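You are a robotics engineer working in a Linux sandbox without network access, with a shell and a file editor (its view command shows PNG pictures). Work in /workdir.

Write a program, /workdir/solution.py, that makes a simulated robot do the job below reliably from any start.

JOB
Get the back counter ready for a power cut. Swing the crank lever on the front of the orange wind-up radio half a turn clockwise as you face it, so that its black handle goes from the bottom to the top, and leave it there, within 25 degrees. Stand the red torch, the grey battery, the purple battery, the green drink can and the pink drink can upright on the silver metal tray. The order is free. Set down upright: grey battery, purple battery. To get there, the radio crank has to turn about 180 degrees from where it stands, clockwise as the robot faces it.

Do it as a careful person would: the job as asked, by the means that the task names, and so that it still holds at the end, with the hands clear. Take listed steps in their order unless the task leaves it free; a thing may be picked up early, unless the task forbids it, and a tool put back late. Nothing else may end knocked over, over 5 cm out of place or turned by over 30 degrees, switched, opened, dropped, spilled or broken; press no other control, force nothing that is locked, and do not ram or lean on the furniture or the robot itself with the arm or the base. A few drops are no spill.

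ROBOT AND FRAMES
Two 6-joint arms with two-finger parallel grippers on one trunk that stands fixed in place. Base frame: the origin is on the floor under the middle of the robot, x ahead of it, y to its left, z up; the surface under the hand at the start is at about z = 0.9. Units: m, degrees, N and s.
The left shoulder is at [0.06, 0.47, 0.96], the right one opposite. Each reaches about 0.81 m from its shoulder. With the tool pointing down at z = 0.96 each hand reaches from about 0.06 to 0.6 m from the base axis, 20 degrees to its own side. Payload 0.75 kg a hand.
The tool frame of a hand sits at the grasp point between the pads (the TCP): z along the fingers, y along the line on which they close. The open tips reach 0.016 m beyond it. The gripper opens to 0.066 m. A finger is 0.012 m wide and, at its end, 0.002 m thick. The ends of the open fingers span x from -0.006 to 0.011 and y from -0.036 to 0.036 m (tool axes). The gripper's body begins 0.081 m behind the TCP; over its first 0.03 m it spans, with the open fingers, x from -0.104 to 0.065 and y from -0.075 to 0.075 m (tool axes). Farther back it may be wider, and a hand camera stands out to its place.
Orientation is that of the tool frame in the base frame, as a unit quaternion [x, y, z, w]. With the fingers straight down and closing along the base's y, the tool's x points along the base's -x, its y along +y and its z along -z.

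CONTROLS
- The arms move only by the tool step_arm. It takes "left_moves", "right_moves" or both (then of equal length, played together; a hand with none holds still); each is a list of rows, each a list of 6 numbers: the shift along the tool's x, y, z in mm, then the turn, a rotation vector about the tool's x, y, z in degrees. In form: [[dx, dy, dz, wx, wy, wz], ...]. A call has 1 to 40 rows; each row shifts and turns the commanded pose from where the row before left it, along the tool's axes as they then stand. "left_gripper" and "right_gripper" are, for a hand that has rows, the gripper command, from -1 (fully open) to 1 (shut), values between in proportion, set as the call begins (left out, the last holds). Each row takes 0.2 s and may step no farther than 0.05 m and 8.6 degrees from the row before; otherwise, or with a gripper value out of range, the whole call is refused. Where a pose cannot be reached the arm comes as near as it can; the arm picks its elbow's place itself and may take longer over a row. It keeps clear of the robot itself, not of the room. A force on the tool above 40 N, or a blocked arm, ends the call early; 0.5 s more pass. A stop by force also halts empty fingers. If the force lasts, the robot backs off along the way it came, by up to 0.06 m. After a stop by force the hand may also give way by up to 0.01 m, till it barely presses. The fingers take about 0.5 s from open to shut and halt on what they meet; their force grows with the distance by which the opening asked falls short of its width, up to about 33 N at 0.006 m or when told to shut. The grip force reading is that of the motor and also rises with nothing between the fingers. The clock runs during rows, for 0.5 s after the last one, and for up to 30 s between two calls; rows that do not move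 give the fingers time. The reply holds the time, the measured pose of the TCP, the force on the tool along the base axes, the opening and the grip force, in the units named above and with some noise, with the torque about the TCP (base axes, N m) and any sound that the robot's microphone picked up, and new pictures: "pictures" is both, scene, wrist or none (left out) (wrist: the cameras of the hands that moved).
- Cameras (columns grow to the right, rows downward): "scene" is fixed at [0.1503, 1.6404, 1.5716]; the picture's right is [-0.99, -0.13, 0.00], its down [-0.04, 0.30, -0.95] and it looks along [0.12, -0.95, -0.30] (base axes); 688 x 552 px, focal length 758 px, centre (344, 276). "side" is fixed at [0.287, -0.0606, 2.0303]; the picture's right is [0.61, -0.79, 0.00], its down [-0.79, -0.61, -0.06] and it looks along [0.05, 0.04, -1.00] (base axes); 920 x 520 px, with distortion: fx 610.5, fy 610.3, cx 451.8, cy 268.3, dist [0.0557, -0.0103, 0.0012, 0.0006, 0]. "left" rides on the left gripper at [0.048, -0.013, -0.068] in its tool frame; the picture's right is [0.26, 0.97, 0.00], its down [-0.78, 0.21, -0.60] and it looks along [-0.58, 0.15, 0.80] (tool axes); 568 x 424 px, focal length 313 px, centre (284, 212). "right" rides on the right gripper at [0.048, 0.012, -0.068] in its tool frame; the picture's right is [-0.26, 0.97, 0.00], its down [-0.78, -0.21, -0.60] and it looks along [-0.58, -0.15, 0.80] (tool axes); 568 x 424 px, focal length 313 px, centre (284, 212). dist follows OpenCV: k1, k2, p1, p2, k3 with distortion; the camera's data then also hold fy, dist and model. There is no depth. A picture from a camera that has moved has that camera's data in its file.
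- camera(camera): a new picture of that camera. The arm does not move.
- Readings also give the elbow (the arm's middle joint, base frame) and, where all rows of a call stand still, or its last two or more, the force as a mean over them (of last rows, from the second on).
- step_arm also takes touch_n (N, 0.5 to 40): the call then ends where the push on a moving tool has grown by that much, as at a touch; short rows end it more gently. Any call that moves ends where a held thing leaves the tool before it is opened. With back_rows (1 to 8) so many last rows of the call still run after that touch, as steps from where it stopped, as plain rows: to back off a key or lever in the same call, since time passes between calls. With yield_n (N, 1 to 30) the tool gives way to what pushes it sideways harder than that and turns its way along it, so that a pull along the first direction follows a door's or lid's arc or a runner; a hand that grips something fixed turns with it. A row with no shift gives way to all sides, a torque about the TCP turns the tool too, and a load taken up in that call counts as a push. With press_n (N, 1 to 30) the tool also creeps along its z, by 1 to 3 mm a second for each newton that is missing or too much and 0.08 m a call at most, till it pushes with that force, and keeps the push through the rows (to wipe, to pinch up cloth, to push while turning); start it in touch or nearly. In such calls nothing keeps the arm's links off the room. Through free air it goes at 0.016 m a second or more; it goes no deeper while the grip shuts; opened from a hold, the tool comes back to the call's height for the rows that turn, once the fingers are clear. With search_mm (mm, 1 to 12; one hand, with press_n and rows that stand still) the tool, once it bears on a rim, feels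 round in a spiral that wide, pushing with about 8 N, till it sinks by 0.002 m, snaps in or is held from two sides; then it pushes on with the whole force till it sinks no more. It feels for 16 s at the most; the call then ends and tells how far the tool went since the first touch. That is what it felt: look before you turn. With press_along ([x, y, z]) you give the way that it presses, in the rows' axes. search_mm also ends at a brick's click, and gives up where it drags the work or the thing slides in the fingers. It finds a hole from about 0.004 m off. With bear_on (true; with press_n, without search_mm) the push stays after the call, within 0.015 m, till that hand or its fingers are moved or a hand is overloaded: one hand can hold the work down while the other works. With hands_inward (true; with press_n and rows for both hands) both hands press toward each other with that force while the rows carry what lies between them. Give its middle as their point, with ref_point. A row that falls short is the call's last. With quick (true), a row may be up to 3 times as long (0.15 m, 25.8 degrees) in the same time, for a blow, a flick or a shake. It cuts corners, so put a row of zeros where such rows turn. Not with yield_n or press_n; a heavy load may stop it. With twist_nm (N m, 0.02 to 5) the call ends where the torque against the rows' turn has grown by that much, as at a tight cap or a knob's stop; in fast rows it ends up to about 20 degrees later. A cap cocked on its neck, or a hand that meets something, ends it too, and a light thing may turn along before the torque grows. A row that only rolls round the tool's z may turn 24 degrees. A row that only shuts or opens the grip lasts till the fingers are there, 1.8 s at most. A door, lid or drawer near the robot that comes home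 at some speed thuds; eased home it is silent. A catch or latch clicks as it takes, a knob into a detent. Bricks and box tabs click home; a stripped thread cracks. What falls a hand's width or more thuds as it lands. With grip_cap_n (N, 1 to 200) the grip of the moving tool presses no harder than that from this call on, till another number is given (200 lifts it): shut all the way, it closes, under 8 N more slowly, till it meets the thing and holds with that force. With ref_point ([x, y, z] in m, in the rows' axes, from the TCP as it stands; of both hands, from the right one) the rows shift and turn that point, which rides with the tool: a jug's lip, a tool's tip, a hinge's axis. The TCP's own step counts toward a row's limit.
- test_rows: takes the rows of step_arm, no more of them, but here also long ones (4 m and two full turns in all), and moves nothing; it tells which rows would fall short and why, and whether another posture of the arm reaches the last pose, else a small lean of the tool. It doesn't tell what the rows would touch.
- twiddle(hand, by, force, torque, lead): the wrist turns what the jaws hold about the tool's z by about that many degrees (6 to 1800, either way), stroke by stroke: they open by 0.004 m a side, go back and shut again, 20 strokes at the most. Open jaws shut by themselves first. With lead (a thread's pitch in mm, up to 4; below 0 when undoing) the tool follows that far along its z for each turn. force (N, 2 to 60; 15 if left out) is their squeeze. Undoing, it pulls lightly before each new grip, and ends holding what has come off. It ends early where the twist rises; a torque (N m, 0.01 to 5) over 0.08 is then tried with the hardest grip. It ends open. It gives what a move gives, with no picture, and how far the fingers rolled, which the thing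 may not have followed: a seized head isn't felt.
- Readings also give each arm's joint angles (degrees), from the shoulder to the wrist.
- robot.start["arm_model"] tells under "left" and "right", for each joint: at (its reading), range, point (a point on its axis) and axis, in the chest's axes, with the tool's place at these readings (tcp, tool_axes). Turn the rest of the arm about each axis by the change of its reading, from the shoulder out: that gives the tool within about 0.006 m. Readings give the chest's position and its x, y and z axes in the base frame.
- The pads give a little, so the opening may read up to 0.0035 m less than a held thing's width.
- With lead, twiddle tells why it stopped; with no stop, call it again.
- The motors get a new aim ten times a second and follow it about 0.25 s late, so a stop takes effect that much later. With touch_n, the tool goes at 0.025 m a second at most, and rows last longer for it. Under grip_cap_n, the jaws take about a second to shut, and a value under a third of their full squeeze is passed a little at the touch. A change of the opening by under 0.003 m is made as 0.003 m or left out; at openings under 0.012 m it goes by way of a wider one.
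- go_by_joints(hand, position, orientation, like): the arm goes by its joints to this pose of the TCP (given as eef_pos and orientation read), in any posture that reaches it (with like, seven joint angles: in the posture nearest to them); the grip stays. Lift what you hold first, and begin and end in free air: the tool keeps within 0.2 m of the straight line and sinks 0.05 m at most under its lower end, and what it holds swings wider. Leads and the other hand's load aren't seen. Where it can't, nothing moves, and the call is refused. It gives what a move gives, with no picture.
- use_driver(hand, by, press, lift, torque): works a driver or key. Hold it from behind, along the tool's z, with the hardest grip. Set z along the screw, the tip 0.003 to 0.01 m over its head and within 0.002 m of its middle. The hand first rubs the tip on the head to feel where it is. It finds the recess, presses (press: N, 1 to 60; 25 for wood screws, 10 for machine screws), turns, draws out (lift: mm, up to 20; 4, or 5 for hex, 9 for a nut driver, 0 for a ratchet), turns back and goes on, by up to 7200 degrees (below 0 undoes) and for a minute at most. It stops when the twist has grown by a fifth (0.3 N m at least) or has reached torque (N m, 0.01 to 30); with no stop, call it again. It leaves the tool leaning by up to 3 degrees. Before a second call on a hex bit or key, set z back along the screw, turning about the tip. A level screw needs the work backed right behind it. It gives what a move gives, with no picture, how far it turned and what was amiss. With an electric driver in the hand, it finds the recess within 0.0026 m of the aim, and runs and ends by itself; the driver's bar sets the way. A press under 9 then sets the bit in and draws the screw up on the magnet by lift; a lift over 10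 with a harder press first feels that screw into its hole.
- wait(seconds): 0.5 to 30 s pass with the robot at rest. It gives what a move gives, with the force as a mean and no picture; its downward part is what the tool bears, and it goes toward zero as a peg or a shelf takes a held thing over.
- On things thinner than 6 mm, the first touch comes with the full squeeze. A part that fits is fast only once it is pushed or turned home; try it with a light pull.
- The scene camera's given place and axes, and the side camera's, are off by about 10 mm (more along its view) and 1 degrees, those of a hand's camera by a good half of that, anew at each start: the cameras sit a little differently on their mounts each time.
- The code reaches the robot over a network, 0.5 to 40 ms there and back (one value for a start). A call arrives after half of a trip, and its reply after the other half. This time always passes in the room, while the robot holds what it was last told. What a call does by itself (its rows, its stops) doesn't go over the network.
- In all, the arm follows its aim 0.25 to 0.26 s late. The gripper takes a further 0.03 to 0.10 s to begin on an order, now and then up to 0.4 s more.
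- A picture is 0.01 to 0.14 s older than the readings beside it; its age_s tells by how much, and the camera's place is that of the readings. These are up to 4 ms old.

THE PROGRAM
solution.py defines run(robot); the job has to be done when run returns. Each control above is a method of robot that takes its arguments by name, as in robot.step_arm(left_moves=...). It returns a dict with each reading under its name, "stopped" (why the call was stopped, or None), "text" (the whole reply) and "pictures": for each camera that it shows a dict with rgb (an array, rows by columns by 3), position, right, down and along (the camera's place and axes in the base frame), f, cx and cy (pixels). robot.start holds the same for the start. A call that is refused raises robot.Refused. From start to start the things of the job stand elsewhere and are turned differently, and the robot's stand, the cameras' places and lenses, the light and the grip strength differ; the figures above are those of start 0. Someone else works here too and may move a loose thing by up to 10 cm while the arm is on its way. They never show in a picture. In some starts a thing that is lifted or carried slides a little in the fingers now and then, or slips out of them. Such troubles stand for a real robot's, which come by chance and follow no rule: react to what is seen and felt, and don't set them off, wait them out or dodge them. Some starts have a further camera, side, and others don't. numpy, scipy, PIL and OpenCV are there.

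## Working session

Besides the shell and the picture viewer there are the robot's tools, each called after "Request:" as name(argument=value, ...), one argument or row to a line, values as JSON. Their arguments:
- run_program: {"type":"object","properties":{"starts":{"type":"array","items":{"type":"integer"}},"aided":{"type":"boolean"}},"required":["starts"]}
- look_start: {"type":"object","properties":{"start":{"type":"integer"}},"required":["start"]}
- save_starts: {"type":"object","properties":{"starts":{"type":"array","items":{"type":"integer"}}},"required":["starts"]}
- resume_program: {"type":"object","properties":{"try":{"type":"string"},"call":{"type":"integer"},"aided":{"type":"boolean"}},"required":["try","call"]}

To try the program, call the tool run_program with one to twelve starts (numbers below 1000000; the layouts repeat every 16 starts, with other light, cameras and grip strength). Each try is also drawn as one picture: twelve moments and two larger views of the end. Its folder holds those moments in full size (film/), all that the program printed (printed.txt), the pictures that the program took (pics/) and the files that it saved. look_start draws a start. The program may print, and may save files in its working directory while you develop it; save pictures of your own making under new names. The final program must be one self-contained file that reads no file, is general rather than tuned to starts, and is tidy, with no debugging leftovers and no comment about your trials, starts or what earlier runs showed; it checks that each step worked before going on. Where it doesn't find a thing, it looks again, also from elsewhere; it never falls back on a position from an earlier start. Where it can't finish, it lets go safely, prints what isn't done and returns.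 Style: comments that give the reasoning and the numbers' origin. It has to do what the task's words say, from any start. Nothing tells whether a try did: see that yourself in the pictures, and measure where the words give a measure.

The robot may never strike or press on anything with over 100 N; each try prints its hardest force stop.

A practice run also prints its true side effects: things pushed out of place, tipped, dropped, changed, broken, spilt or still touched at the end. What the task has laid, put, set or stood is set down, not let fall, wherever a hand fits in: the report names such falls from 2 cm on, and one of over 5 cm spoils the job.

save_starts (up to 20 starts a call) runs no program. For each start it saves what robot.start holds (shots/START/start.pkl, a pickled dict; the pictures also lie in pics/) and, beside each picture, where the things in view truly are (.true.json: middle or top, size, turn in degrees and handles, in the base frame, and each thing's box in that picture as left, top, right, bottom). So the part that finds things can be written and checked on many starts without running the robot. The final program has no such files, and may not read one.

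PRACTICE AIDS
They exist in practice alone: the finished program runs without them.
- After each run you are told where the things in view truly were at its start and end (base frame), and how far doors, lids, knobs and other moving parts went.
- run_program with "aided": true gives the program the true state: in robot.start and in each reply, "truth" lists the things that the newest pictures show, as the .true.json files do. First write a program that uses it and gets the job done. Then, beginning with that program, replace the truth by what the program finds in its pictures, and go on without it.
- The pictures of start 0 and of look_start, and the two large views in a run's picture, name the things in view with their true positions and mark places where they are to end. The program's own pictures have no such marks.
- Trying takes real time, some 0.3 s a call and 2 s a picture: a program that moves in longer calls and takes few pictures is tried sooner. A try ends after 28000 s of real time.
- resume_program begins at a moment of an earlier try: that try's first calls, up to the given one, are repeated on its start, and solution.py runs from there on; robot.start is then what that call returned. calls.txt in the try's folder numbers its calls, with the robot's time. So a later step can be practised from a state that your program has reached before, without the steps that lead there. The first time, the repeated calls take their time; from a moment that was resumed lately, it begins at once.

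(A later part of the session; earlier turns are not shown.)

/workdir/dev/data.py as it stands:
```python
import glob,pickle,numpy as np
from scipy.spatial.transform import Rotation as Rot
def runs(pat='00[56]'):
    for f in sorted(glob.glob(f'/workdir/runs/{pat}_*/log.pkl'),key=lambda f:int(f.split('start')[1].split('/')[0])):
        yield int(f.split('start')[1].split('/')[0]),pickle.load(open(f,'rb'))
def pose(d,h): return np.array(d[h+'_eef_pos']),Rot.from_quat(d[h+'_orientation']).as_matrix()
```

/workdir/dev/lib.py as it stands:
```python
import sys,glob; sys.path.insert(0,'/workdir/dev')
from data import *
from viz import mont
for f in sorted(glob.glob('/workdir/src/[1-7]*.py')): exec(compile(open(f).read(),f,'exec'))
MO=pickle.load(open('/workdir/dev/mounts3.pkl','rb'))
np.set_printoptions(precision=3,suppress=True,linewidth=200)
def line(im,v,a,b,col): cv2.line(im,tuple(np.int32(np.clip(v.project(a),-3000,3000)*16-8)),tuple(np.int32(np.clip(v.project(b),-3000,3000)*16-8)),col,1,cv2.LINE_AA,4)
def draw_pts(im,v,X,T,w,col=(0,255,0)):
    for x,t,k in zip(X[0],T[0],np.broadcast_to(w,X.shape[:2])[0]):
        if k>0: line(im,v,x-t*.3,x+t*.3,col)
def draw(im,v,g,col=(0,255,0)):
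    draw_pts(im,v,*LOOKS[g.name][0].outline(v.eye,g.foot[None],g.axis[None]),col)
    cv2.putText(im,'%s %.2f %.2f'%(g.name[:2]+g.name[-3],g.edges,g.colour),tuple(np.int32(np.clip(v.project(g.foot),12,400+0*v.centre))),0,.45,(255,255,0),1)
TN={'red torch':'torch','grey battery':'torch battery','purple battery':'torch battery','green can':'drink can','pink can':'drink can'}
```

```bash
cd /workdir && cat > dev/w1.py <<'E'
from lib import *
import pickle
def go(run,hand,lo=0,hi=999):
    L=pickle.load(open(f'runs/{run}/log.pkl','rb')); print(run)
    piv=None
    for _,_,r in L:
        for t in r.get('truth') or []:
            if t['name']=='radio crank': piv=np.array(t['pivot'])
    for k in range(max(lo,1),min(hi,len(L))):
        a,b=L[k-1][2],L[k][2]
        if not(0.016<b[hand+'_width']<.031 and 0.016<a[hand+'_width']<.031) or b['stopped']: continue
        p0,p1=(np.array(x[hand+'_eef_pos']) for x in (a,b)); R0,R1=(Rotation.from_quat(x[hand+'_orientation']) for x in (a,b))
        dq=np.array(b[hand+'_joint angles'])-a[hand+'_joint angles']; ds=np.linalg.norm((p1-p0)[1:])
        if ds<.0015: continue
        w=(R1*R0.inv()).as_rotvec(); F=np.array(b[hand+'_ft_force']); T=np.array(b[hand+'_wrist_torque'])
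        th=np.degrees(np.arctan2(p1[1]-piv[1],piv[2]-p1[2]))
        fr=np.radians(abs(dq))@[.6,4.0,0,2.0,.15,.15,.1]/ds
        print('%3d th %4.0f ds %4.1f dx %4.1f  Ft %5.1f  Tw %5.1f  fric %4.1f  R %5.1f | dq'%(k+1,th,1000*ds,1000*(p1-p0)[0],-F@(p1-p0)/ds,-T@w/ds,fr,(-F@(p1-p0)-T@w)/ds-fr),dq[[0,1,3,4,5,6]].round(1),'wx/dth %.2f'%(w[0]/(ds/.05)),'T',T)
go('015_start13','left'); go('015_start2','right'); go('014_start13','left'); go('012_start13','left'); go('011_start4','left',0,62)
E
python dev/w1.py | cut -c1-150
```

```text
015_start13
 36 th   14 ds  1.6 dx  0.3  Ft  24.4  Tw   1.1  fric 15.4  R  10.2 | dq [ 0.  -0.1  0.4 -1.1  0.1 -0.3] wx/dth 0.68 T [0.11 0.31 0.49]
 37 th   16 ds  2.1 dx -0.1  Ft  20.4  Tw   5.0  fric  7.2  R  18.2 | dq [ 0.  -0.1 -0.1 -0.5  0.5 -1.3] wx/dth 0.70 T [-0.39 -0.22  0.04]
 38 th   18 ds  1.9 dx  0.2  Ft  26.8  Tw   7.4  fric 17.1  R  17.1 | dq [ 0.  -0.2  0.4 -1.3  0.1 -0.5] wx/dth 0.76 T [-0.47 -0.12  0.17]
 52 th   25 ds  4.5 dx  1.2  Ft  25.9  Tw  10.1  fric 13.4  R  22.6 | dq [ 0.1 -0.3  0.7 -2.9  0.  -3.5] wx/dth 1.02 T [-0.51 -0.18  0.11]
 53 th   31 ds  5.7 dx  1.8  Ft  25.3  Tw   4.2  fric 12.0  R  17.5 | dq [ 0.  -0.4  0.8 -3.5 -0.1 -2. ] wx/dth 0.69 T [0.06 0.29 0.57]
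 54 th   38 ds  6.4 dx  2.5  Ft  23.6  Tw   7.1  fric  5.4  R  25.2 | dq [ 0.1 -0.2  0.1 -3.7  0.5 -2.9] wx/dth 0.76 T [-0.44 -0.15  0.21]
 55 th   44 ds  6.4 dx  1.6  Ft  21.7  Tw   7.8  fric  5.4  R  24.1 | dq [ 0.4 -0.1  0.1 -4.3  1.  -3.5] wx/dth 0.93 T [-0.46 -0.28  0.15]
 56 th   50 ds  5.9 dx  1.5  Ft  24.6  Tw   9.2  fric  4.4  R  29.4 | dq [ 0.4  0.  -0.1 -4.6  1.1 -1.9] wx/dth 0.86 T [-0.61 -0.29  0.12]
 57 th   57 ds  6.2 dx  1.0  Ft  24.1  Tw   9.2  fric  4.7  R  28.5 | dq [ 0.4  0.  -0.2 -4.   1.4 -2.2] wx/dth 0.81 T [-0.53 -0.27  0.56]
 58 th   63 ds  6.5 dx  0.0  Ft  24.9  Tw  10.3  fric  5.5  R  29.8 | dq [ 0.6 -0.1 -0.1 -4.4  1.8 -1.6] wx/dth 0.74 T [-0.66 -0.29  0.8 ]
 59 th   74 ds 10.8 dx  0.4  Ft  21.4  Tw   7.7  fric  5.7  R  23.4 | dq [ 0.6  0.  -0.9 -3.9  2.4 -4. ] wx/dth 0.58 T [-0.64 -0.36  0.59]
 70 th   85 ds  5.2 dx  1.2  Ft  25.9  Tw   2.5  fric  3.3  R  25.1 | dq [ 0.2  0.   0.  -3.5  0.6 -2.5] wx/dth 0.89 T [-0.26  0.01 -0.41]
 71 th   94 ds  8.4 dx  1.9  Ft  22.8  Tw   1.1  fric  3.9  R  20.0 | dq [ 0.1  0.  -0.5 -2.2  0.4 -4.3] wx/dth 0.59 T [ 0.04 -0.15  0.53]
 72 th  106 ds 12.1 dx  1.6  Ft  20.3  Tw   1.4  fric  2.4  R  19.3 | dq [ 0.3  0.  -0.1 -5.  -0.1 -5.1] wx/dth 0.63 T [-0.26 -0.2  -0.23]
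 73 th  125 ds 17.5 dx -0.3  Ft  19.9  Tw   2.6  fric  3.4  R  19.1 | dq [  0.7   0.   -0.6  -5.1   0.3 -10.1] wx/dth 0.66 T [-0.15  0.04  0.12]
 83 th  136 ds 10.1 dx -0.3  Ft  21.4  Tw   1.0  fric  4.4  R  18.0 | dq [ 0.3  0.  -0.7 -0.7 -0.7 -7.5] wx/dth 0.62 T [0.15 0.19 0.45]
 84 th  150 ds 13.6 dx -0.7  Ft   2.1  Tw   4.8  fric  2.6  R   4.4 | dq [ 0.4  0.   0.  -4.  -2.1 -8.6] wx/dth 0.70 T [0.02 0.24 0.65]
 85 th  162 ds 11.6 dx -1.1  Ft   4.5  Tw  11.5  fric  4.4  R  11.6 | dq [  0.1   0.    0.3  -3.6  -2.7 -12.8] wx/dth 1.13 T [-0.11  0.36  0.81]
 86 th  171 ds  8.5 dx -0.8  Ft   9.2  Tw  15.7  fric  5.0  R  19.9 | dq [  0.    0.1   0.1  -1.7  -2.2 -12.3] wx/dth 1.32 T [-0.22  0.16  0.92]
015_start2
 25 th   10 ds  3.9 dx  0.8  Ft  20.3  Tw   7.1  fric 14.5  R  12.9 | dq [-0.1  0.3 -0.5  1.6 -0.6  6.8] wx/dth 1.43 T [-0.07 -0.52  0.09]
 26 th   14 ds  3.0 dx  0.4  Ft  13.9  Tw   7.6  fric 16.5  R   5.0 | dq [-0.1  0.3 -0.5  2.  -0.2  2.7] wx/dth 1.16 T [-0.33  0.27  0.12]
 27 th   19 ds  4.0 dx  0.8  Ft  25.8  Tw   3.6  fric 10.8  R  18.6 | dq [-0.1  0.2 -0.5  1.7 -0.5  3. ] wx/dth 0.83 T [ 0.14 -0.56  0.35]
 28 th   24 ds  4.2 dx  0.2  Ft  21.6  Tw   4.7  fric  9.5  R  16.8 | dq [ 0.   0.2 -0.4  1.6 -0.6  3.7] wx/dth 0.91 T [ 0.01 -0.31  0.34]
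 29 th   29 ds  4.0 dx  0.5  Ft  21.4  Tw   8.5  fric  7.0  R  22.9 | dq [-0.1  0.1 -0.2  1.6 -0.7  3.8] wx/dth 0.99 T [-0.27  0.03  0.3 ]
 30 th   35 ds  4.7 dx  0.3  Ft  18.5  Tw   6.5  fric  3.2  R  21.8 | dq [ 0.   0.   0.   1.9 -1.1  4.2] wx/dth 0.93 T [-0.34  0.06  0.04]
 31 th   43 ds  6.7 dx  0.6  Ft   6.1  Tw   4.9  fric  2.6  R   8.5 | dq [ 0.   0.   0.   1.8 -1.5  5.1] wx/dth 0.78 T [-0.34  0.28  0.05]
 32 th   50 ds  6.1 dx  0.9  Ft   3.5  Tw  12.2  fric  4.2  R  11.4 | dq [-0.3  0.  -0.1  3.8 -1.5  3. ] wx/dth 0.87 T [-0.49  0.09  0.56]
 33 th   60 ds  8.6 dx  0.8  Ft  -4.1  Tw   8.7  fric  4.9  R  -0.3 | dq [-0.2 -0.2  0.1  4.4 -1.8  3.7] wx/dth 0.73 T [-0.43  0.16  0.48]
 34 th   69 ds  8.5 dx  0.6  Ft  -1.6  Tw  16.4  fric  9.6  R   5.2 | dq [-0.5 -0.5  0.4  5.8 -1.8  4.5] wx/dth 0.94 T [-0.63  0.15  0.66]
 45 th   85 ds  7.0 dx  0.7  Ft  -0.0  Tw   2.8  fric  8.7  R  -6.0 | dq [ 0.8  0.   0.1 -8.2  0.3 15.2] wx/dth 0.78 T [ 0.22 -0.28  0.56]
 46 th   91 ds  5.7 dx  1.1  Ft   1.6  Tw   4.7  fric  8.8  R  -2.5 | dq [ 0.4  0.   0.2 -6.   0.1 13.2] wx/dth 1.00 T [ 0.09 -0.24  0.53]
 47 th   96 ds  4.9 dx  0.8  Ft   1.4  Tw   4.3  fric  7.3  R  -1.6 | dq [ 0.4  0.   0.  -4.9  0.7  9.8] wx/dth 0.81 T [ 0.04 -0.48  0.56]
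 48 th  100 ds  4.2 dx  0.3  Ft   2.0  Tw   5.6  fric  9.0  R  -1.5 | dq [ 0.4  0.   0.1 -4.7  0.8  9.1] wx/dth 0.88 T [-0.14 -0.67  0.47]
 49 th  103 ds  2.6 dx  0.4  Ft   4.0  Tw   6.8  fric 16.3  R  -5.5 | dq [ 0.3  0.   0.4 -4.   0.2  8.3] wx/dth 1.40 T [ 0.05 -0.82  0.75]
 50 th  104 ds  1.5 dx -0.2  Ft   5.1  Tw  10.3  fric  7.4  R   8.1 | dq [ 0.1  0.   0.  -1.2  0.5  3.2] wx/dth 1.09 T [-0.07 -0.91  0.9 ]
 51 th  106 ds  2.0 dx  0.1  Ft   6.7  Tw   6.9  fric  9.0  R   4.6 | dq [ 0.2 -0.1  0.  -1.2  0.4  2.8] wx/dth 0.67 T [-0.12 -0.88  0.81]
 52 th  109 ds  3.0 dx  0.2  Ft   9.7  Tw  -0.8  fric  6.9  R   2.0 | dq [ 0.1  0.   0.1 -2.1  0.3  5.7] wx/dth 1.01 T [ 0.15 -0.87  0.4 ]
 53 th  112 ds  2.9 dx  0.3  Ft  10.9  Tw   3.7  fric  5.1  R   9.5 | dq [ 0.  -0.1  0.  -0.8  0.4  2.8] wx/dth 0.59 T [-0.04 -0.98  0.57]
 54 th  116 ds  4.2 dx  0.5  Ft  12.0  Tw   0.8  fric  7.4  R   5.4 | dq [ 0.1 -0.2  0.  -1.9  0.7  5.3] wx/dth 0.73 T [ 0.08 -0.77  0.46]
 55 th  120 ds  3.9 dx  0.7  Ft  13.1  Tw   0.0  fric  5.8  R   7.4 | dq [ 0.1  0.   0.  -2.5  0.8  7.3] wx/dth 1.03 T [ 0.09 -0.73  0.36]
 56 th  123 ds  3.1 dx  0.3  Ft  17.1  Tw   4.2  fric  8.0  R  13.3 | dq [-0.1 -0.2  0.1  0.4  0.   3.2] wx/dth 0.98 T [-0.11 -0.93 -0.01]
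 67 th  136 ds  6.0 dx  0.9  Ft  16.5  Tw   2.7  fric  5.6  R  13.6 | dq [ 0.   0.   0.2 -1.9  1.5 10.3] wx/dth 1.22 T [0.02 0.3  0.36]
 68 th  140 ds  4.4 dx  0.4  Ft  16.7  Tw   3.1  fric  5.5  R  14.3 | dq [ 0.   0.   0.1 -1.5  1.2  7.8] wx/dth 1.28 T [0.01 0.31 0.32]
 69 th  144 ds  3.8 dx  0.3  Ft  16.0  Tw   2.2  fric  5.1  R  13.2 | dq [ 0.   0.   0.1 -0.9  1.2  5.9] wx/dth 1.12 T [0.06 0.32 0.42]
 70 th  148 ds  3.6 dx  0.3  Ft  17.0  Tw   2.8  fric  4.8  R  15.0 | dq [ 0.   0.   0.1 -0.7  1.   5.3] wx/dth 1.13 T [0.05 0.32 0.46]
 71 th  151 ds  2.8 dx  0.3  Ft  19.8  Tw   6.1  fric  4.4  R  21.5 | dq [ 0.   0.   0.1 -0.2  0.7  3.6] wx/dth 1.09 T [-0.27 -0.02  0.04]
 72 th  154 ds  3.1 dx  0.3  Ft  20.2  Tw   2.4  fric 11.3  R  11.2 | dq [-0.1 -0.2  0.3 -0.6  0.4  4.2] wx/dth 0.96 T [0.04 0.46 0.42]
 73 th  157 ds  3.0 dx  0.3  Ft  20.2  Tw   4.1  fric  6.9  R  17.4 | dq [-0.1 -0.1  0.1 -0.1  0.7  4.1] wx/dth 1.16 T [-0.04  0.34  0.52]
 74 th  160 ds  2.9 dx  0.2  Ft  21.8  Tw   1.0  fric  9.3  R  13.4 | dq [-0.1 -0.1  0.3 -0.4  0.4  3.5] wx/dth 0.97 T [0.05 0.34 0.34]
 75 th  162 ds  2.6 dx  0.2  Ft  21.0  Tw   2.9  fric  7.8  R  16.1 | dq [-0.1 -0.1  0.1 -0.3  0.5  3.7] wx/dth 1.10 T [0.02 0.38 0.49]
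 76 th  165 ds  3.0 dx  0.1  Ft  22.1  Tw   0.8  fric  4.0  R  18.9 | dq [ 0.   0.   0.1 -0.2  0.7  3.5] wx/dth 0.96 T [0.11 0.35 0.35]
 77 th  168 ds  3.0 dx  0.1  Ft  22.4  Tw   2.1  fric 11.8  R  12.7 | dq [-0.2 -0.1  0.5 -0.4  0.5  3.9] wx/dth 1.00 T [0.   0.06 0.5 ]
 78 th  172 ds  3.1 dx  0.2  Ft  20.2  Tw   3.6  fric  6.0  R  17.8 | dq [-0.1 -0.1  0.1  0.1  0.5  3.2] wx/dth 0.88 T [-0.02  0.15  0.66]
 79 th  175 ds  3.5 dx  0.2  Ft  24.9  Tw  -2.9  fric 16.3  R   5.8 | dq [-0.2 -0.3  0.7 -0.5  0.1  4.5] wx/dth 0.92 T [0.2  0.15 0.17]
014_start13
  5 th   72 ds  2.7 dx -0.3  Ft  -4.4  Tw   3.2  fric 20.2  R -21.3 | dq [ 0.3  0.1 -0.7  2.2  1.6 -5.6] wx/dth 1.15 T [-0.23 -0.88  0.08]
  6 th   75 ds  3.3 dx -0.4  Ft  -2.1  Tw   5.1  fric 42.0  R -38.9 | dq [  0.7   0.4  -1.9   4.1   3.3 -10. ] wx/dth 1.69 T [-0.16 -0.89 -0.22]
 10 th   75 ds  1.6 dx -0.7  Ft  -0.8  Tw  -1.3  fric 12.0  R -14.0 | dq [ 0.2  0.  -0.3  0.3  0.8 -2. ] wx/dth 0.99 T [-0.04 -0.7  -0.5 ]
 11 th   80 ds  5.3 dx  0.0  Ft  10.4  Tw  -1.1  fric 14.6  R  -5.3 | dq [ 0.4  0.  -1.3  3.2  2.  -7.9] wx/dth 0.79 T [ 0.01 -0.95 -0.69]
 12 th   97 ds 18.1 dx -0.4  Ft   8.1  Tw  -0.9  fric  8.8  R  -1.6 | dq [  1.    0.   -3.1   2.7   5.2 -10.9] wx/dth 0.39 T [ 0.06 -0.81 -0.77]
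 13 th  117 ds 23.1 dx -2.1  Ft  17.0  Tw   0.3  fric 26.3  R  -9.0 | dq [  2.5   2.9  -8.8   2.6  10.2 -22.7] wx/dth 0.72 T [-0.05 -0.57 -0.45]
012_start13
  7 th   75 ds  4.7 dx  2.8  Ft  18.6  Tw  -0.0  fric  4.5  R  14.0 | dq [-0.3  0.  -0.5  0.1  0.  -0.4] wx/dth -0.01 T [-0.01 -0.02 -0.12]
  8 th   81 ds  6.7 dx  3.7  Ft  21.0  Tw  -0.2  fric  8.5  R  12.3 | dq [-0.4  0.  -1.2  2.3 -0.2 -2.4] wx/dth -0.03 T [ 0.24 -0.3   0.25]
  9 th   87 ds  6.5 dx  2.5  Ft  25.9  Tw  -0.1  fric 11.1  R  14.7 | dq [-0.1  0.  -1.5  4.2  0.  -4.8] wx/dth 0.05 T [ 0.1  -0.56 -0.4 ]
 10 th   94 ds  7.9 dx  0.7  Ft  21.6  Tw   0.1  fric 10.0  R  11.7 | dq [ 0.3  0.  -1.6  4.3  0.8 -4.1] wx/dth -0.03 T [-0.12 -0.82  0.2 ]
 11 th  109 ds 15.6 dx  0.0  Ft  16.1  Tw  -0.3  fric  5.3  R  10.5 | dq [ 0.6 -0.1 -1.8  1.3  0.6 -1. ] wx/dth -0.06 T [-0.1  -0.2   0.53]
 12 th  134 ds 23.7 dx -1.8  Ft  17.6  Tw  -0.4  fric  7.3  R   9.9 | dq [ 1.   0.  -3.6  7.3  1.  -8.5] wx/dth 0.01 T [-0.16 -0.37 -0.38]
011_start4
 27 th   11 ds  5.6 dx  1.2  Ft   7.2  Tw   5.3  fric 21.1  R  -8.5 | dq [ -1.8  -0.4   0.   11.6  -2.6 -19.4] wx/dth 0.73 T [0.2  0.15 0.41]
 28 th   16 ds  4.2 dx -1.3  Ft  13.5  Tw   1.5  fric 26.8  R -11.8 | dq [ -1.1  -0.8   0.    9.   -0.2 -12. ] wx/dth 0.33 T [0.03 0.04 0.16]
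 29 th   22 ds  6.1 dx  1.2  Ft  16.9  Tw  -0.3  fric  8.8  R   7.9 | dq [-0.6 -0.3  0.5  0.4  0.  -4.6] wx/dth 0.44 T [0.14 0.06 0.12]
 30 th   29 ds  8.5 dx  1.3  Ft  17.1  Tw   1.5  fric 10.3  R   8.4 | dq [-0.7 -0.6  0.8 -0.1 -0.1 -5.7] wx/dth 0.44 T [0.05 0.22 0.24]
 31 th   37 ds  7.7 dx  1.7  Ft  15.6  Tw   1.0  fric 12.2  R   4.3 | dq [ -0.8  -0.7   0.4   1.6  -0.2 -10.3] wx/dth 0.70 T [-0.06 -0.03  0.02]
 32 th   48 ds 12.0 dx  1.0  Ft  14.4  Tw   2.1  fric  6.6  R   9.9 | dq [ 0.  -0.8  0.  -2.9  2.4 -5.2] wx/dth 0.52 T [-0.36 -0.25 -0.22]
 33 th   61 ds 13.8 dx  2.1  Ft  14.7  Tw   1.8  fric 13.4  R   3.0 | dq [  0.3  -1.3   1.6 -10.5  -0.1  -4. ] wx/dth 0.73 T [0.21 0.2  0.4 ]
 34 th   74 ds 14.4 dx  0.6  Ft  13.5  Tw   2.5  fric  8.8  R   7.3 | dq [  0.6  -1.    0.3  -6.6   1.7 -10.2] wx/dth 0.85 T [-0.33 -0.14 -0.26]
 35 th   96 ds 23.2 dx -0.5  Ft  11.4  Tw   1.7  fric 10.5  R   2.6 | dq [  0.6  -2.1   1.4  -8.5   0.2 -11.1] wx/dth 0.59 T [ 0.1  -0.1   0.47]
 47 th   99 ds  1.7 dx -2.0  Ft  -0.3  Tw  11.6  fric 25.5  R -14.2 | dq [  0.3   0.   -0.4   1.5   1.  -12. ] wx/dth 4.66 T [-0.29 -0.07 -0.3 ]
 49 th  107 ds  6.3 dx  3.0  Ft   0.7  Tw   1.2  fric 12.1  R -10.2 | dq [ 0.4  0.   0.9 -9.3 -0.4  8.7] wx/dth -0.03 T [0.12 0.15 0.41]
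 50 th  112 ds  5.2 dx  0.8  Ft   1.1  Tw   4.0  fric  5.8  R  -0.7 | dq [ 0.3  0.   0.3 -4.8 -0.1 -2.1] wx/dth 0.97 T [-0.16  0.11  0.  ]
 52 th  115 ds  2.1 dx  0.1  Ft  13.1  Tw  -0.5  fric  7.8  R   4.7 | dq [ 0.1  0.  -0.3  0.5  0.4 -1.3] wx/dth 0.28 T [-0.13 -0.09 -0.47]
 53 th  118 ds  3.1 dx -0.1  Ft  13.8  Tw  -0.7  fric 10.2  R   2.9 | dq [ 0.2  0.  -0.6  0.9  0.3 -3.1] wx/dth 0.54 T [-0.13 -0.07 -0.43]
 54 th  122 ds  3.2 dx -0.4  Ft  13.8  Tw  -1.3  fric 10.5  R   2.0 | dq [ 0.2  0.  -0.5  1.5  0.3 -5.2] wx/dth 0.95 T [-0.13 -0.1  -0.42]
 55 th  124 ds  2.2 dx -0.4  Ft  12.5  Tw   3.3  fric  6.5  R   9.3 | dq [ 0.1  0.  -0.2 -0.2  0.1 -3.1] wx/dth 1.15 T [-0.33  0.04 -0.38]
 56 th  132 ds  6.9 dx -0.1  Ft  12.7  Tw  -0.4  fric  8.1  R   4.3 | dq [ 0.4  0.  -1.1  1.5  0.7 -4.3] wx/dth 0.30 T [-0.15 -0.1  -0.42]
 57 th  141 ds  8.2 dx -1.3  Ft  12.9  Tw  -0.4  fric  6.9  R   5.5 | dq [ 0.6  0.  -0.9  1.   0.4 -8.9] wx/dth 0.72 T [-0.18 -0.11 -0.36]
 58 th  152 ds  9.4 dx -0.8  Ft  15.2  Tw  -0.5  fric 13.3  R   1.3 | dq [  0.8   0.4  -1.8   1.8   1.3 -10.6] wx/dth 0.74 T [-0.14 -0.09 -0.36]
 59 th  159 ds  6.6 dx -0.3  Ft  13.8  Tw   3.7  fric 20.0  R  -2.4 | dq [ 0.8  0.7 -1.5  0.4  1.2 -9.8] wx/dth 1.14 T [-0.08  0.09  0.18]
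 60 th  168 ds  8.1 dx -0.6  Ft  17.8  Tw  -0.8  fric 15.7  R   1.3 | dq [ 0.6  0.7 -1.5  1.2  0.6 -8.5] wx/dth 0.70 T [-0.05 -0.13 -0.18]
 61 th  179 ds  9.7 dx -0.6  Ft  16.3  Tw   0.0  fric 17.9  R  -1.5 | dq [ 1.   1.1 -1.9  0.7  1.2 -8.8] wx/dth 0.67 T [-0.08 -0.12 -0.15]
```

```bash
cd /workdir; ls; wc -l src/*.py dev/hook.py exp/*.py; cat src/10_geom.py src/20_view.py
```

```text
__pycache__
dev
exp
pics
runs
shots
solution.py
src
src_v1
start0
tools
view
   82 src/10_geom.py
  142 src/20_view.py
  204 src/30_solids.py
  150 src/40_fixtures.py
  118 src/50_reach.py
  118 src/60_scene.py
  174 src/70_plan.py
  108 src/80_arm.py
  240 src/90_job.py
   63 dev/hook.py
   22 exp/c1.py
   27 exp/c2.py
   27 exp/c3.py
    8 exp/crank.py
 1483 total
from collections import namedtuple

import cv2
import numpy as np
from scipy.spatial.transform import Rotation

TOP = 0.9                       # height of the counter
UP = np.array([0.0, 0.0, 1.0])
HANDS = ("left", "right")
SHOULDER = {"left": np.array([0.06, 0.47, 0.96]), "right": np.array([0.06, -0.47, 0.96])}
INWARD = {"left": -1, "right": 1}   # sign of the azimuths that point toward the other arm
OPEN = 0.066                    # widest opening of a gripper
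RNG = np.random.default_rng(0)


# ---------------------------------------------------------------- geometry

def unit(v):
    return v / (np.linalg.norm(v, axis=-1, keepdims=True) + 1e-12)


def turn(vector):
    """Rotation matrix of a rotation vector in radians."""
    return cv2.Rodrigues(np.asarray(vector, float).reshape(3))[0]


def turn_vector(matrix):
    return Rotation.from_matrix(matrix).as_rotvec()


def tool_axes(poses):
    """Axes of poses given as (x, y, z, azimuth, lean, roll): the fingers lean from straight down
    toward the azimuth, and with no roll they close along a level line."""
    azimuth, lean, roll = (np.radians(poses[..., k:k + 1]) for k in (3, 4, 5))
    ahead = np.cos(azimuth) * [1, 0, 0] + np.sin(azimuth) * [0, 1, 0]
    left, z = np.cross(UP, ahead), np.sin(lean) * ahead - np.cos(lean) * UP
    x = np.cross(left, z)
    return np.stack([np.cos(roll) * x + np.sin(roll) * left, np.cos(roll) * left - np.sin(roll) * x, z], -1)


def make_poses(points, azimuth, lean, roll=0.0):
    return np.stack(np.broadcast_arrays(*np.moveaxis(points, -1, 0), azimuth, lean, roll), -1).astype(float)


def shifted(poses, shift):
    return poses + np.concatenate([shift, 0 * shift], -1)


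def backed(poses, distance):
    return shifted(poses, -distance * tool_axes(poses)[..., 2])


def heading(vector):
    return np.degrees(np.arctan2(vector[..., 1], vector[..., 0]))


def at_height(points, z):
    level = np.asarray(points, float)[..., :2]
    return np.concatenate([level, np.full_like(level[..., :1], z)], -1)


def level_distance(a, b):
    return float(np.hypot(a[0] - b[0], a[1] - b[1]))


def ramp(x, zero, one):
    return np.clip((x - zero) / (one - zero), 0, 1)


def maximise(score, start, spread, rounds, samples=192):
    """Cross-entropy search: (best value, best row) of a function that scores many rows at once."""
    mean, root = np.array(start, float), np.diag(spread)
    best = mean
    for _ in range(rounds):
        rows = mean + RNG.normal(size=(samples, len(mean))) @ root.T
        rows[0] = best
        values = score(rows)
        elite = rows[np.argsort(-values)[:samples // 8]]
        best, steps, mean = elite[0], elite - mean, elite.mean(0)
        root = np.linalg.cholesky(0.5 * steps.T @ steps / len(steps) + 0.25 * root @ root.T)
    return float(values.max()), best


# ---------------------------------------------------------------- pictures

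DIRECTIONS = 12     # edge directions that are told apart


def log_colours(rgb, blur):
    """Log brightness, log red/green and log green/blue. The ratios hardly change with the light;
    the 14 keeps the grain of dark pixels out of them."""
    x = np.log(cv2.GaussianBlur(rgb.astype(np.float32), (0, 0), blur) + 14)
    return x.mean(2), x[..., 0] - x[..., 1], x[..., 1] - x[..., 2]


def colour_maps(rgb):
    """How much each pixel is of each colour, 0 to 1. The limits lie between the ratios that the
    paints show: wood (0.3, 0.45), radio (0.63, 0.8), torch (1.25, 0.1), pink can (0.65, 0.15),
    purple cell (0.55, -0.7), bare metal and grey (0.05, 0.05)."""
    light, rg, gb = log_colours(rgb, 1.2)
    lit = ramp(light, 3.6, 4.0)
    grey = ramp(np.hypot(rg - 0.04, 1.3 * (gb - 0.04)), 0.3, 0.17) * lit
    return {
        "grey": grey,
        "dark grey": grey * ramp(light - np.percentile(light, 80), -0.15, -0.35),
        "red": ramp(rg, 0.7, 0.9) * ramp(gb, 0.65, 0.45),
        "pink": ramp(rg, 0.38, 0.5) * ramp(rg, 1.0, 0.85) * ramp(rg - gb, 0.03, 0.2) * ramp(gb, -0.3, -0.15),
        "green": ramp(0.35 * gb - rg, 0.0, 0.15) * ramp(gb, 0.1, 0.25),
        "purple": ramp(gb, -0.05, -0.3) * ramp(rg, 0.0, 0.15),
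        "orange": ramp(rg, 0.42, 0.52) * ramp(gb, 0.52, 0.66),
        "blue": ramp(rg, -0.1, -0.25) * ramp(gb, -0.15, -0.3),
        "black": ramp(light, 4.4, 4.0) * ramp(np.hypot(rg, gb), 0.55, 0.35),
    }


def edge_maps(rgb):
    """One map for each direction, near 1 on the ridge of an edge that runs that way."""
    x = cv2.GaussianBlur(rgb.astype(np.float32), (0, 0), 0.9)
    light = x.mean(2)
    layers = np.dstack([light, 1.5 * cv2.GaussianBlur(np.diff(x, axis=2), (0, 0), 0.9)])
    ambient = 8 * (cv2.GaussianBlur(light, (0, 0), 4)[..., None] + 14)     # 8 is Sobel's gain
    gx = cv2.Sobel(layers, cv2.CV_32F, 1, 0) / ambient
    gy = cv2.Sobel(layers, cv2.CV_32F, 0, 1) / ambient
    xx, yy, xy = (gx * gx).sum(2), (gy * gy).sum(2), (gx * gy).sum(2)
    energy = xx + yy + 1e-9
    # A slope of 3 % a pixel counts half: more than the wood's grain, less than any outline.
    ridge = (energy / cv2.dilate(energy, np.ones((3, 3), np.uint8))) ** 2 * energy / (energy + 0.03 ** 2)
    angles = np.arange(DIRECTIONS, dtype=np.float32) * np.float32(2 * np.pi / DIRECTIONS)
    return [ridge * np.clip(((xx - yy) * np.cos(a) + 2 * xy * np.sin(a)) / energy, 0, 1) ** 4 for a in angles]


def finger_outlines(width):
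    """Corners of each finger as its hand's camera sees it (tool frame): the outer edge, the tip
    and the inner edge. Triangulated from pictures at several openings."""
    corners = np.array([[0.0147, 0.0206, -0.0285], [0.0055, 0.0015, 0.016],
                        [-0.0043, 0.0, 0.016], [-0.0195, 0.004, -0.0285]]) + [0, width / 2, 0]
    return corners, corners * [1, -1, 1]


class View:
    """A picture of a hand's camera, made ready for matching models against it."""

    def __init__(self, picture, pose, width, mount):
        self.rgb, self.focal = picture["rgb"], picture["f"]
        self.centre = np.array([picture["cx"], picture["cy"]])
        self.axes = np.array([picture["right"], picture["down"], picture["along"]]).T
        self.tcp, self.tool = pose
        self.eye = np.array(picture["position"]) + self.tool @ mount
        self.colours = colour_maps(self.rgb)
        self.edges = {}
        free = np.zeros(self.rgb.shape[:2], np.uint8)
        free[1:-1, 1:-1] = 1
        for corners in finger_outlines(width):
            a, b, c, d = self.project(self.tcp + corners @ self.tool.T)
            cv2.fillPoly(free, [np.int32([b + 6 * (a - b), b, c, c + 6 * (d - c)])], 0)
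        self.free = cv2.erode(free, np.ones((7, 7), np.uint8))

    def project(self, points):
        local = (points - self.eye) @ self.axes
        return local[..., :2] / np.maximum(local[..., 2:], 0.002) * self.focal + self.centre

    def index(self, pixels):
        rows, columns = self.free.shape
        return (np.clip(pixels[..., 1], 0, rows - 1).astype(int),
                np.clip(pixels[..., 0], 0, columns - 1).astype(int))

    def shows(self, point):
        return (abs(self.project(point) - self.centre) < self.centre).all()

    def edges_at(self, shrink, wide):
        """Edge maps of the picture made 2**shrink times smaller, with narrow or wide ridges."""
        if (shrink, wide) not in self.edges:
            maps = edge_maps(cv2.resize(self.rgb, None, fx=0.5 ** shrink, fy=0.5 ** shrink,
                                        interpolation=cv2.INTER_AREA))
            disc = cv2.getStructuringElement(cv2.MORPH_ELLIPSE, (5, 5))
            self.edges[shrink, False] = np.array([1.4 * cv2.GaussianBlur(m, (0, 0), 0.7) for m in maps])
            # Lettering is edge all over once widened, so half of the neighbourhood's mean is taken off.
            self.edges[shrink, True] = np.array([1.3 * cv2.GaussianBlur(m, (0, 0), 1.5) - 0.65 * cv2.blur(m, (19, 19))
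                                                 for m in (cv2.dilate(m, disc) for m in maps)])
        return self.edges[shrink, wide]

    def edge_match(self, points, tangents, weights, shrink, wide):
        """(share of an outline that lies on edges, share of it that is in sight)."""
        pixels = self.project(points)
        along = self.project(points + 0.01 * tangents) - pixels
        weights = weights * np.sqrt(np.hypot(along[..., 0], along[..., 1]))
        direction = np.round(np.arctan2(along[..., 0], -along[..., 1]) * DIRECTIONS / np.pi).astype(int)
        i, j = self.index(pixels)
        seen = weights * self.free[i, j] / (weights.sum(-1, keepdims=True) + 1e-9)
        found = self.edges_at(shrink, wide)[direction % DIRECTIONS, i >> shrink, j >> shrink]
        return (seen * found).sum(-1), seen.sum(-1)

    def colour_match(self, colour, points, weights=1.0):
        """(share of the points that show a colour, share of them that is in sight)."""
        i, j = self.index(self.project(points))
        weights = np.broadcast_to(weights, i.shape)
        seen = weights * self.free[i, j] / (weights.sum(-1, keepdims=True) + 1e-9)
        return (seen * self.colours[colour][i, j]).sum(-1), seen.sum(-1)


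def fit_mount(pictures, pose):
    """How far the camera sits from its given place (tool frame), told by where the black fingers
    show. Several pictures are merged, so that the ground behind the fingers is bright all round."""
    merged = dict(pictures[-1], rgb=np.percentile([p["rgb"] for p in pictures], 75, axis=0))
    view = View(merged, pose, OPEN, np.zeros(3))
    dark = (1 / (1 + (merged["rgb"].max(2) / 100) ** 6)).astype(np.float32)
    points, normals = [], []
    for side, (a, b, c, d) in zip((-1, 1), finger_outlines(OPEN)):
        for start, end, count in ((b + 0.6 * (a - b), b, 20), (b, c, 10), (c, c + 0.8 * (d - c), 20)):
            line = view.tcp + np.linspace(start, end, count) @ view.tool.T
            du, dv = unit(view.project(line[-1]) - view.project(line[0]))
            points += list(line)
            normals += [[side * dv, -side * du]] * count
    points, normals, mount = np.array(points), np.array(normals), np.zeros(3)
    for blur, spread in ((12, 0.006), (4, 0.002), (1.5, 0.0006)):
        soft = cv2.GaussianBlur(dark, (0, 0), blur)

        def contrast(mounts):
            pixels = view.project(points - (mounts @ view.tool.T)[:, None])
            return (soft[view.index(pixels - blur * normals)] - soft[view.index(pixels + blur * normals)]).mean(1)

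        quality, mount = maximise(contrast, mount, [spread] * 3, 8)
    return quality, mount
```

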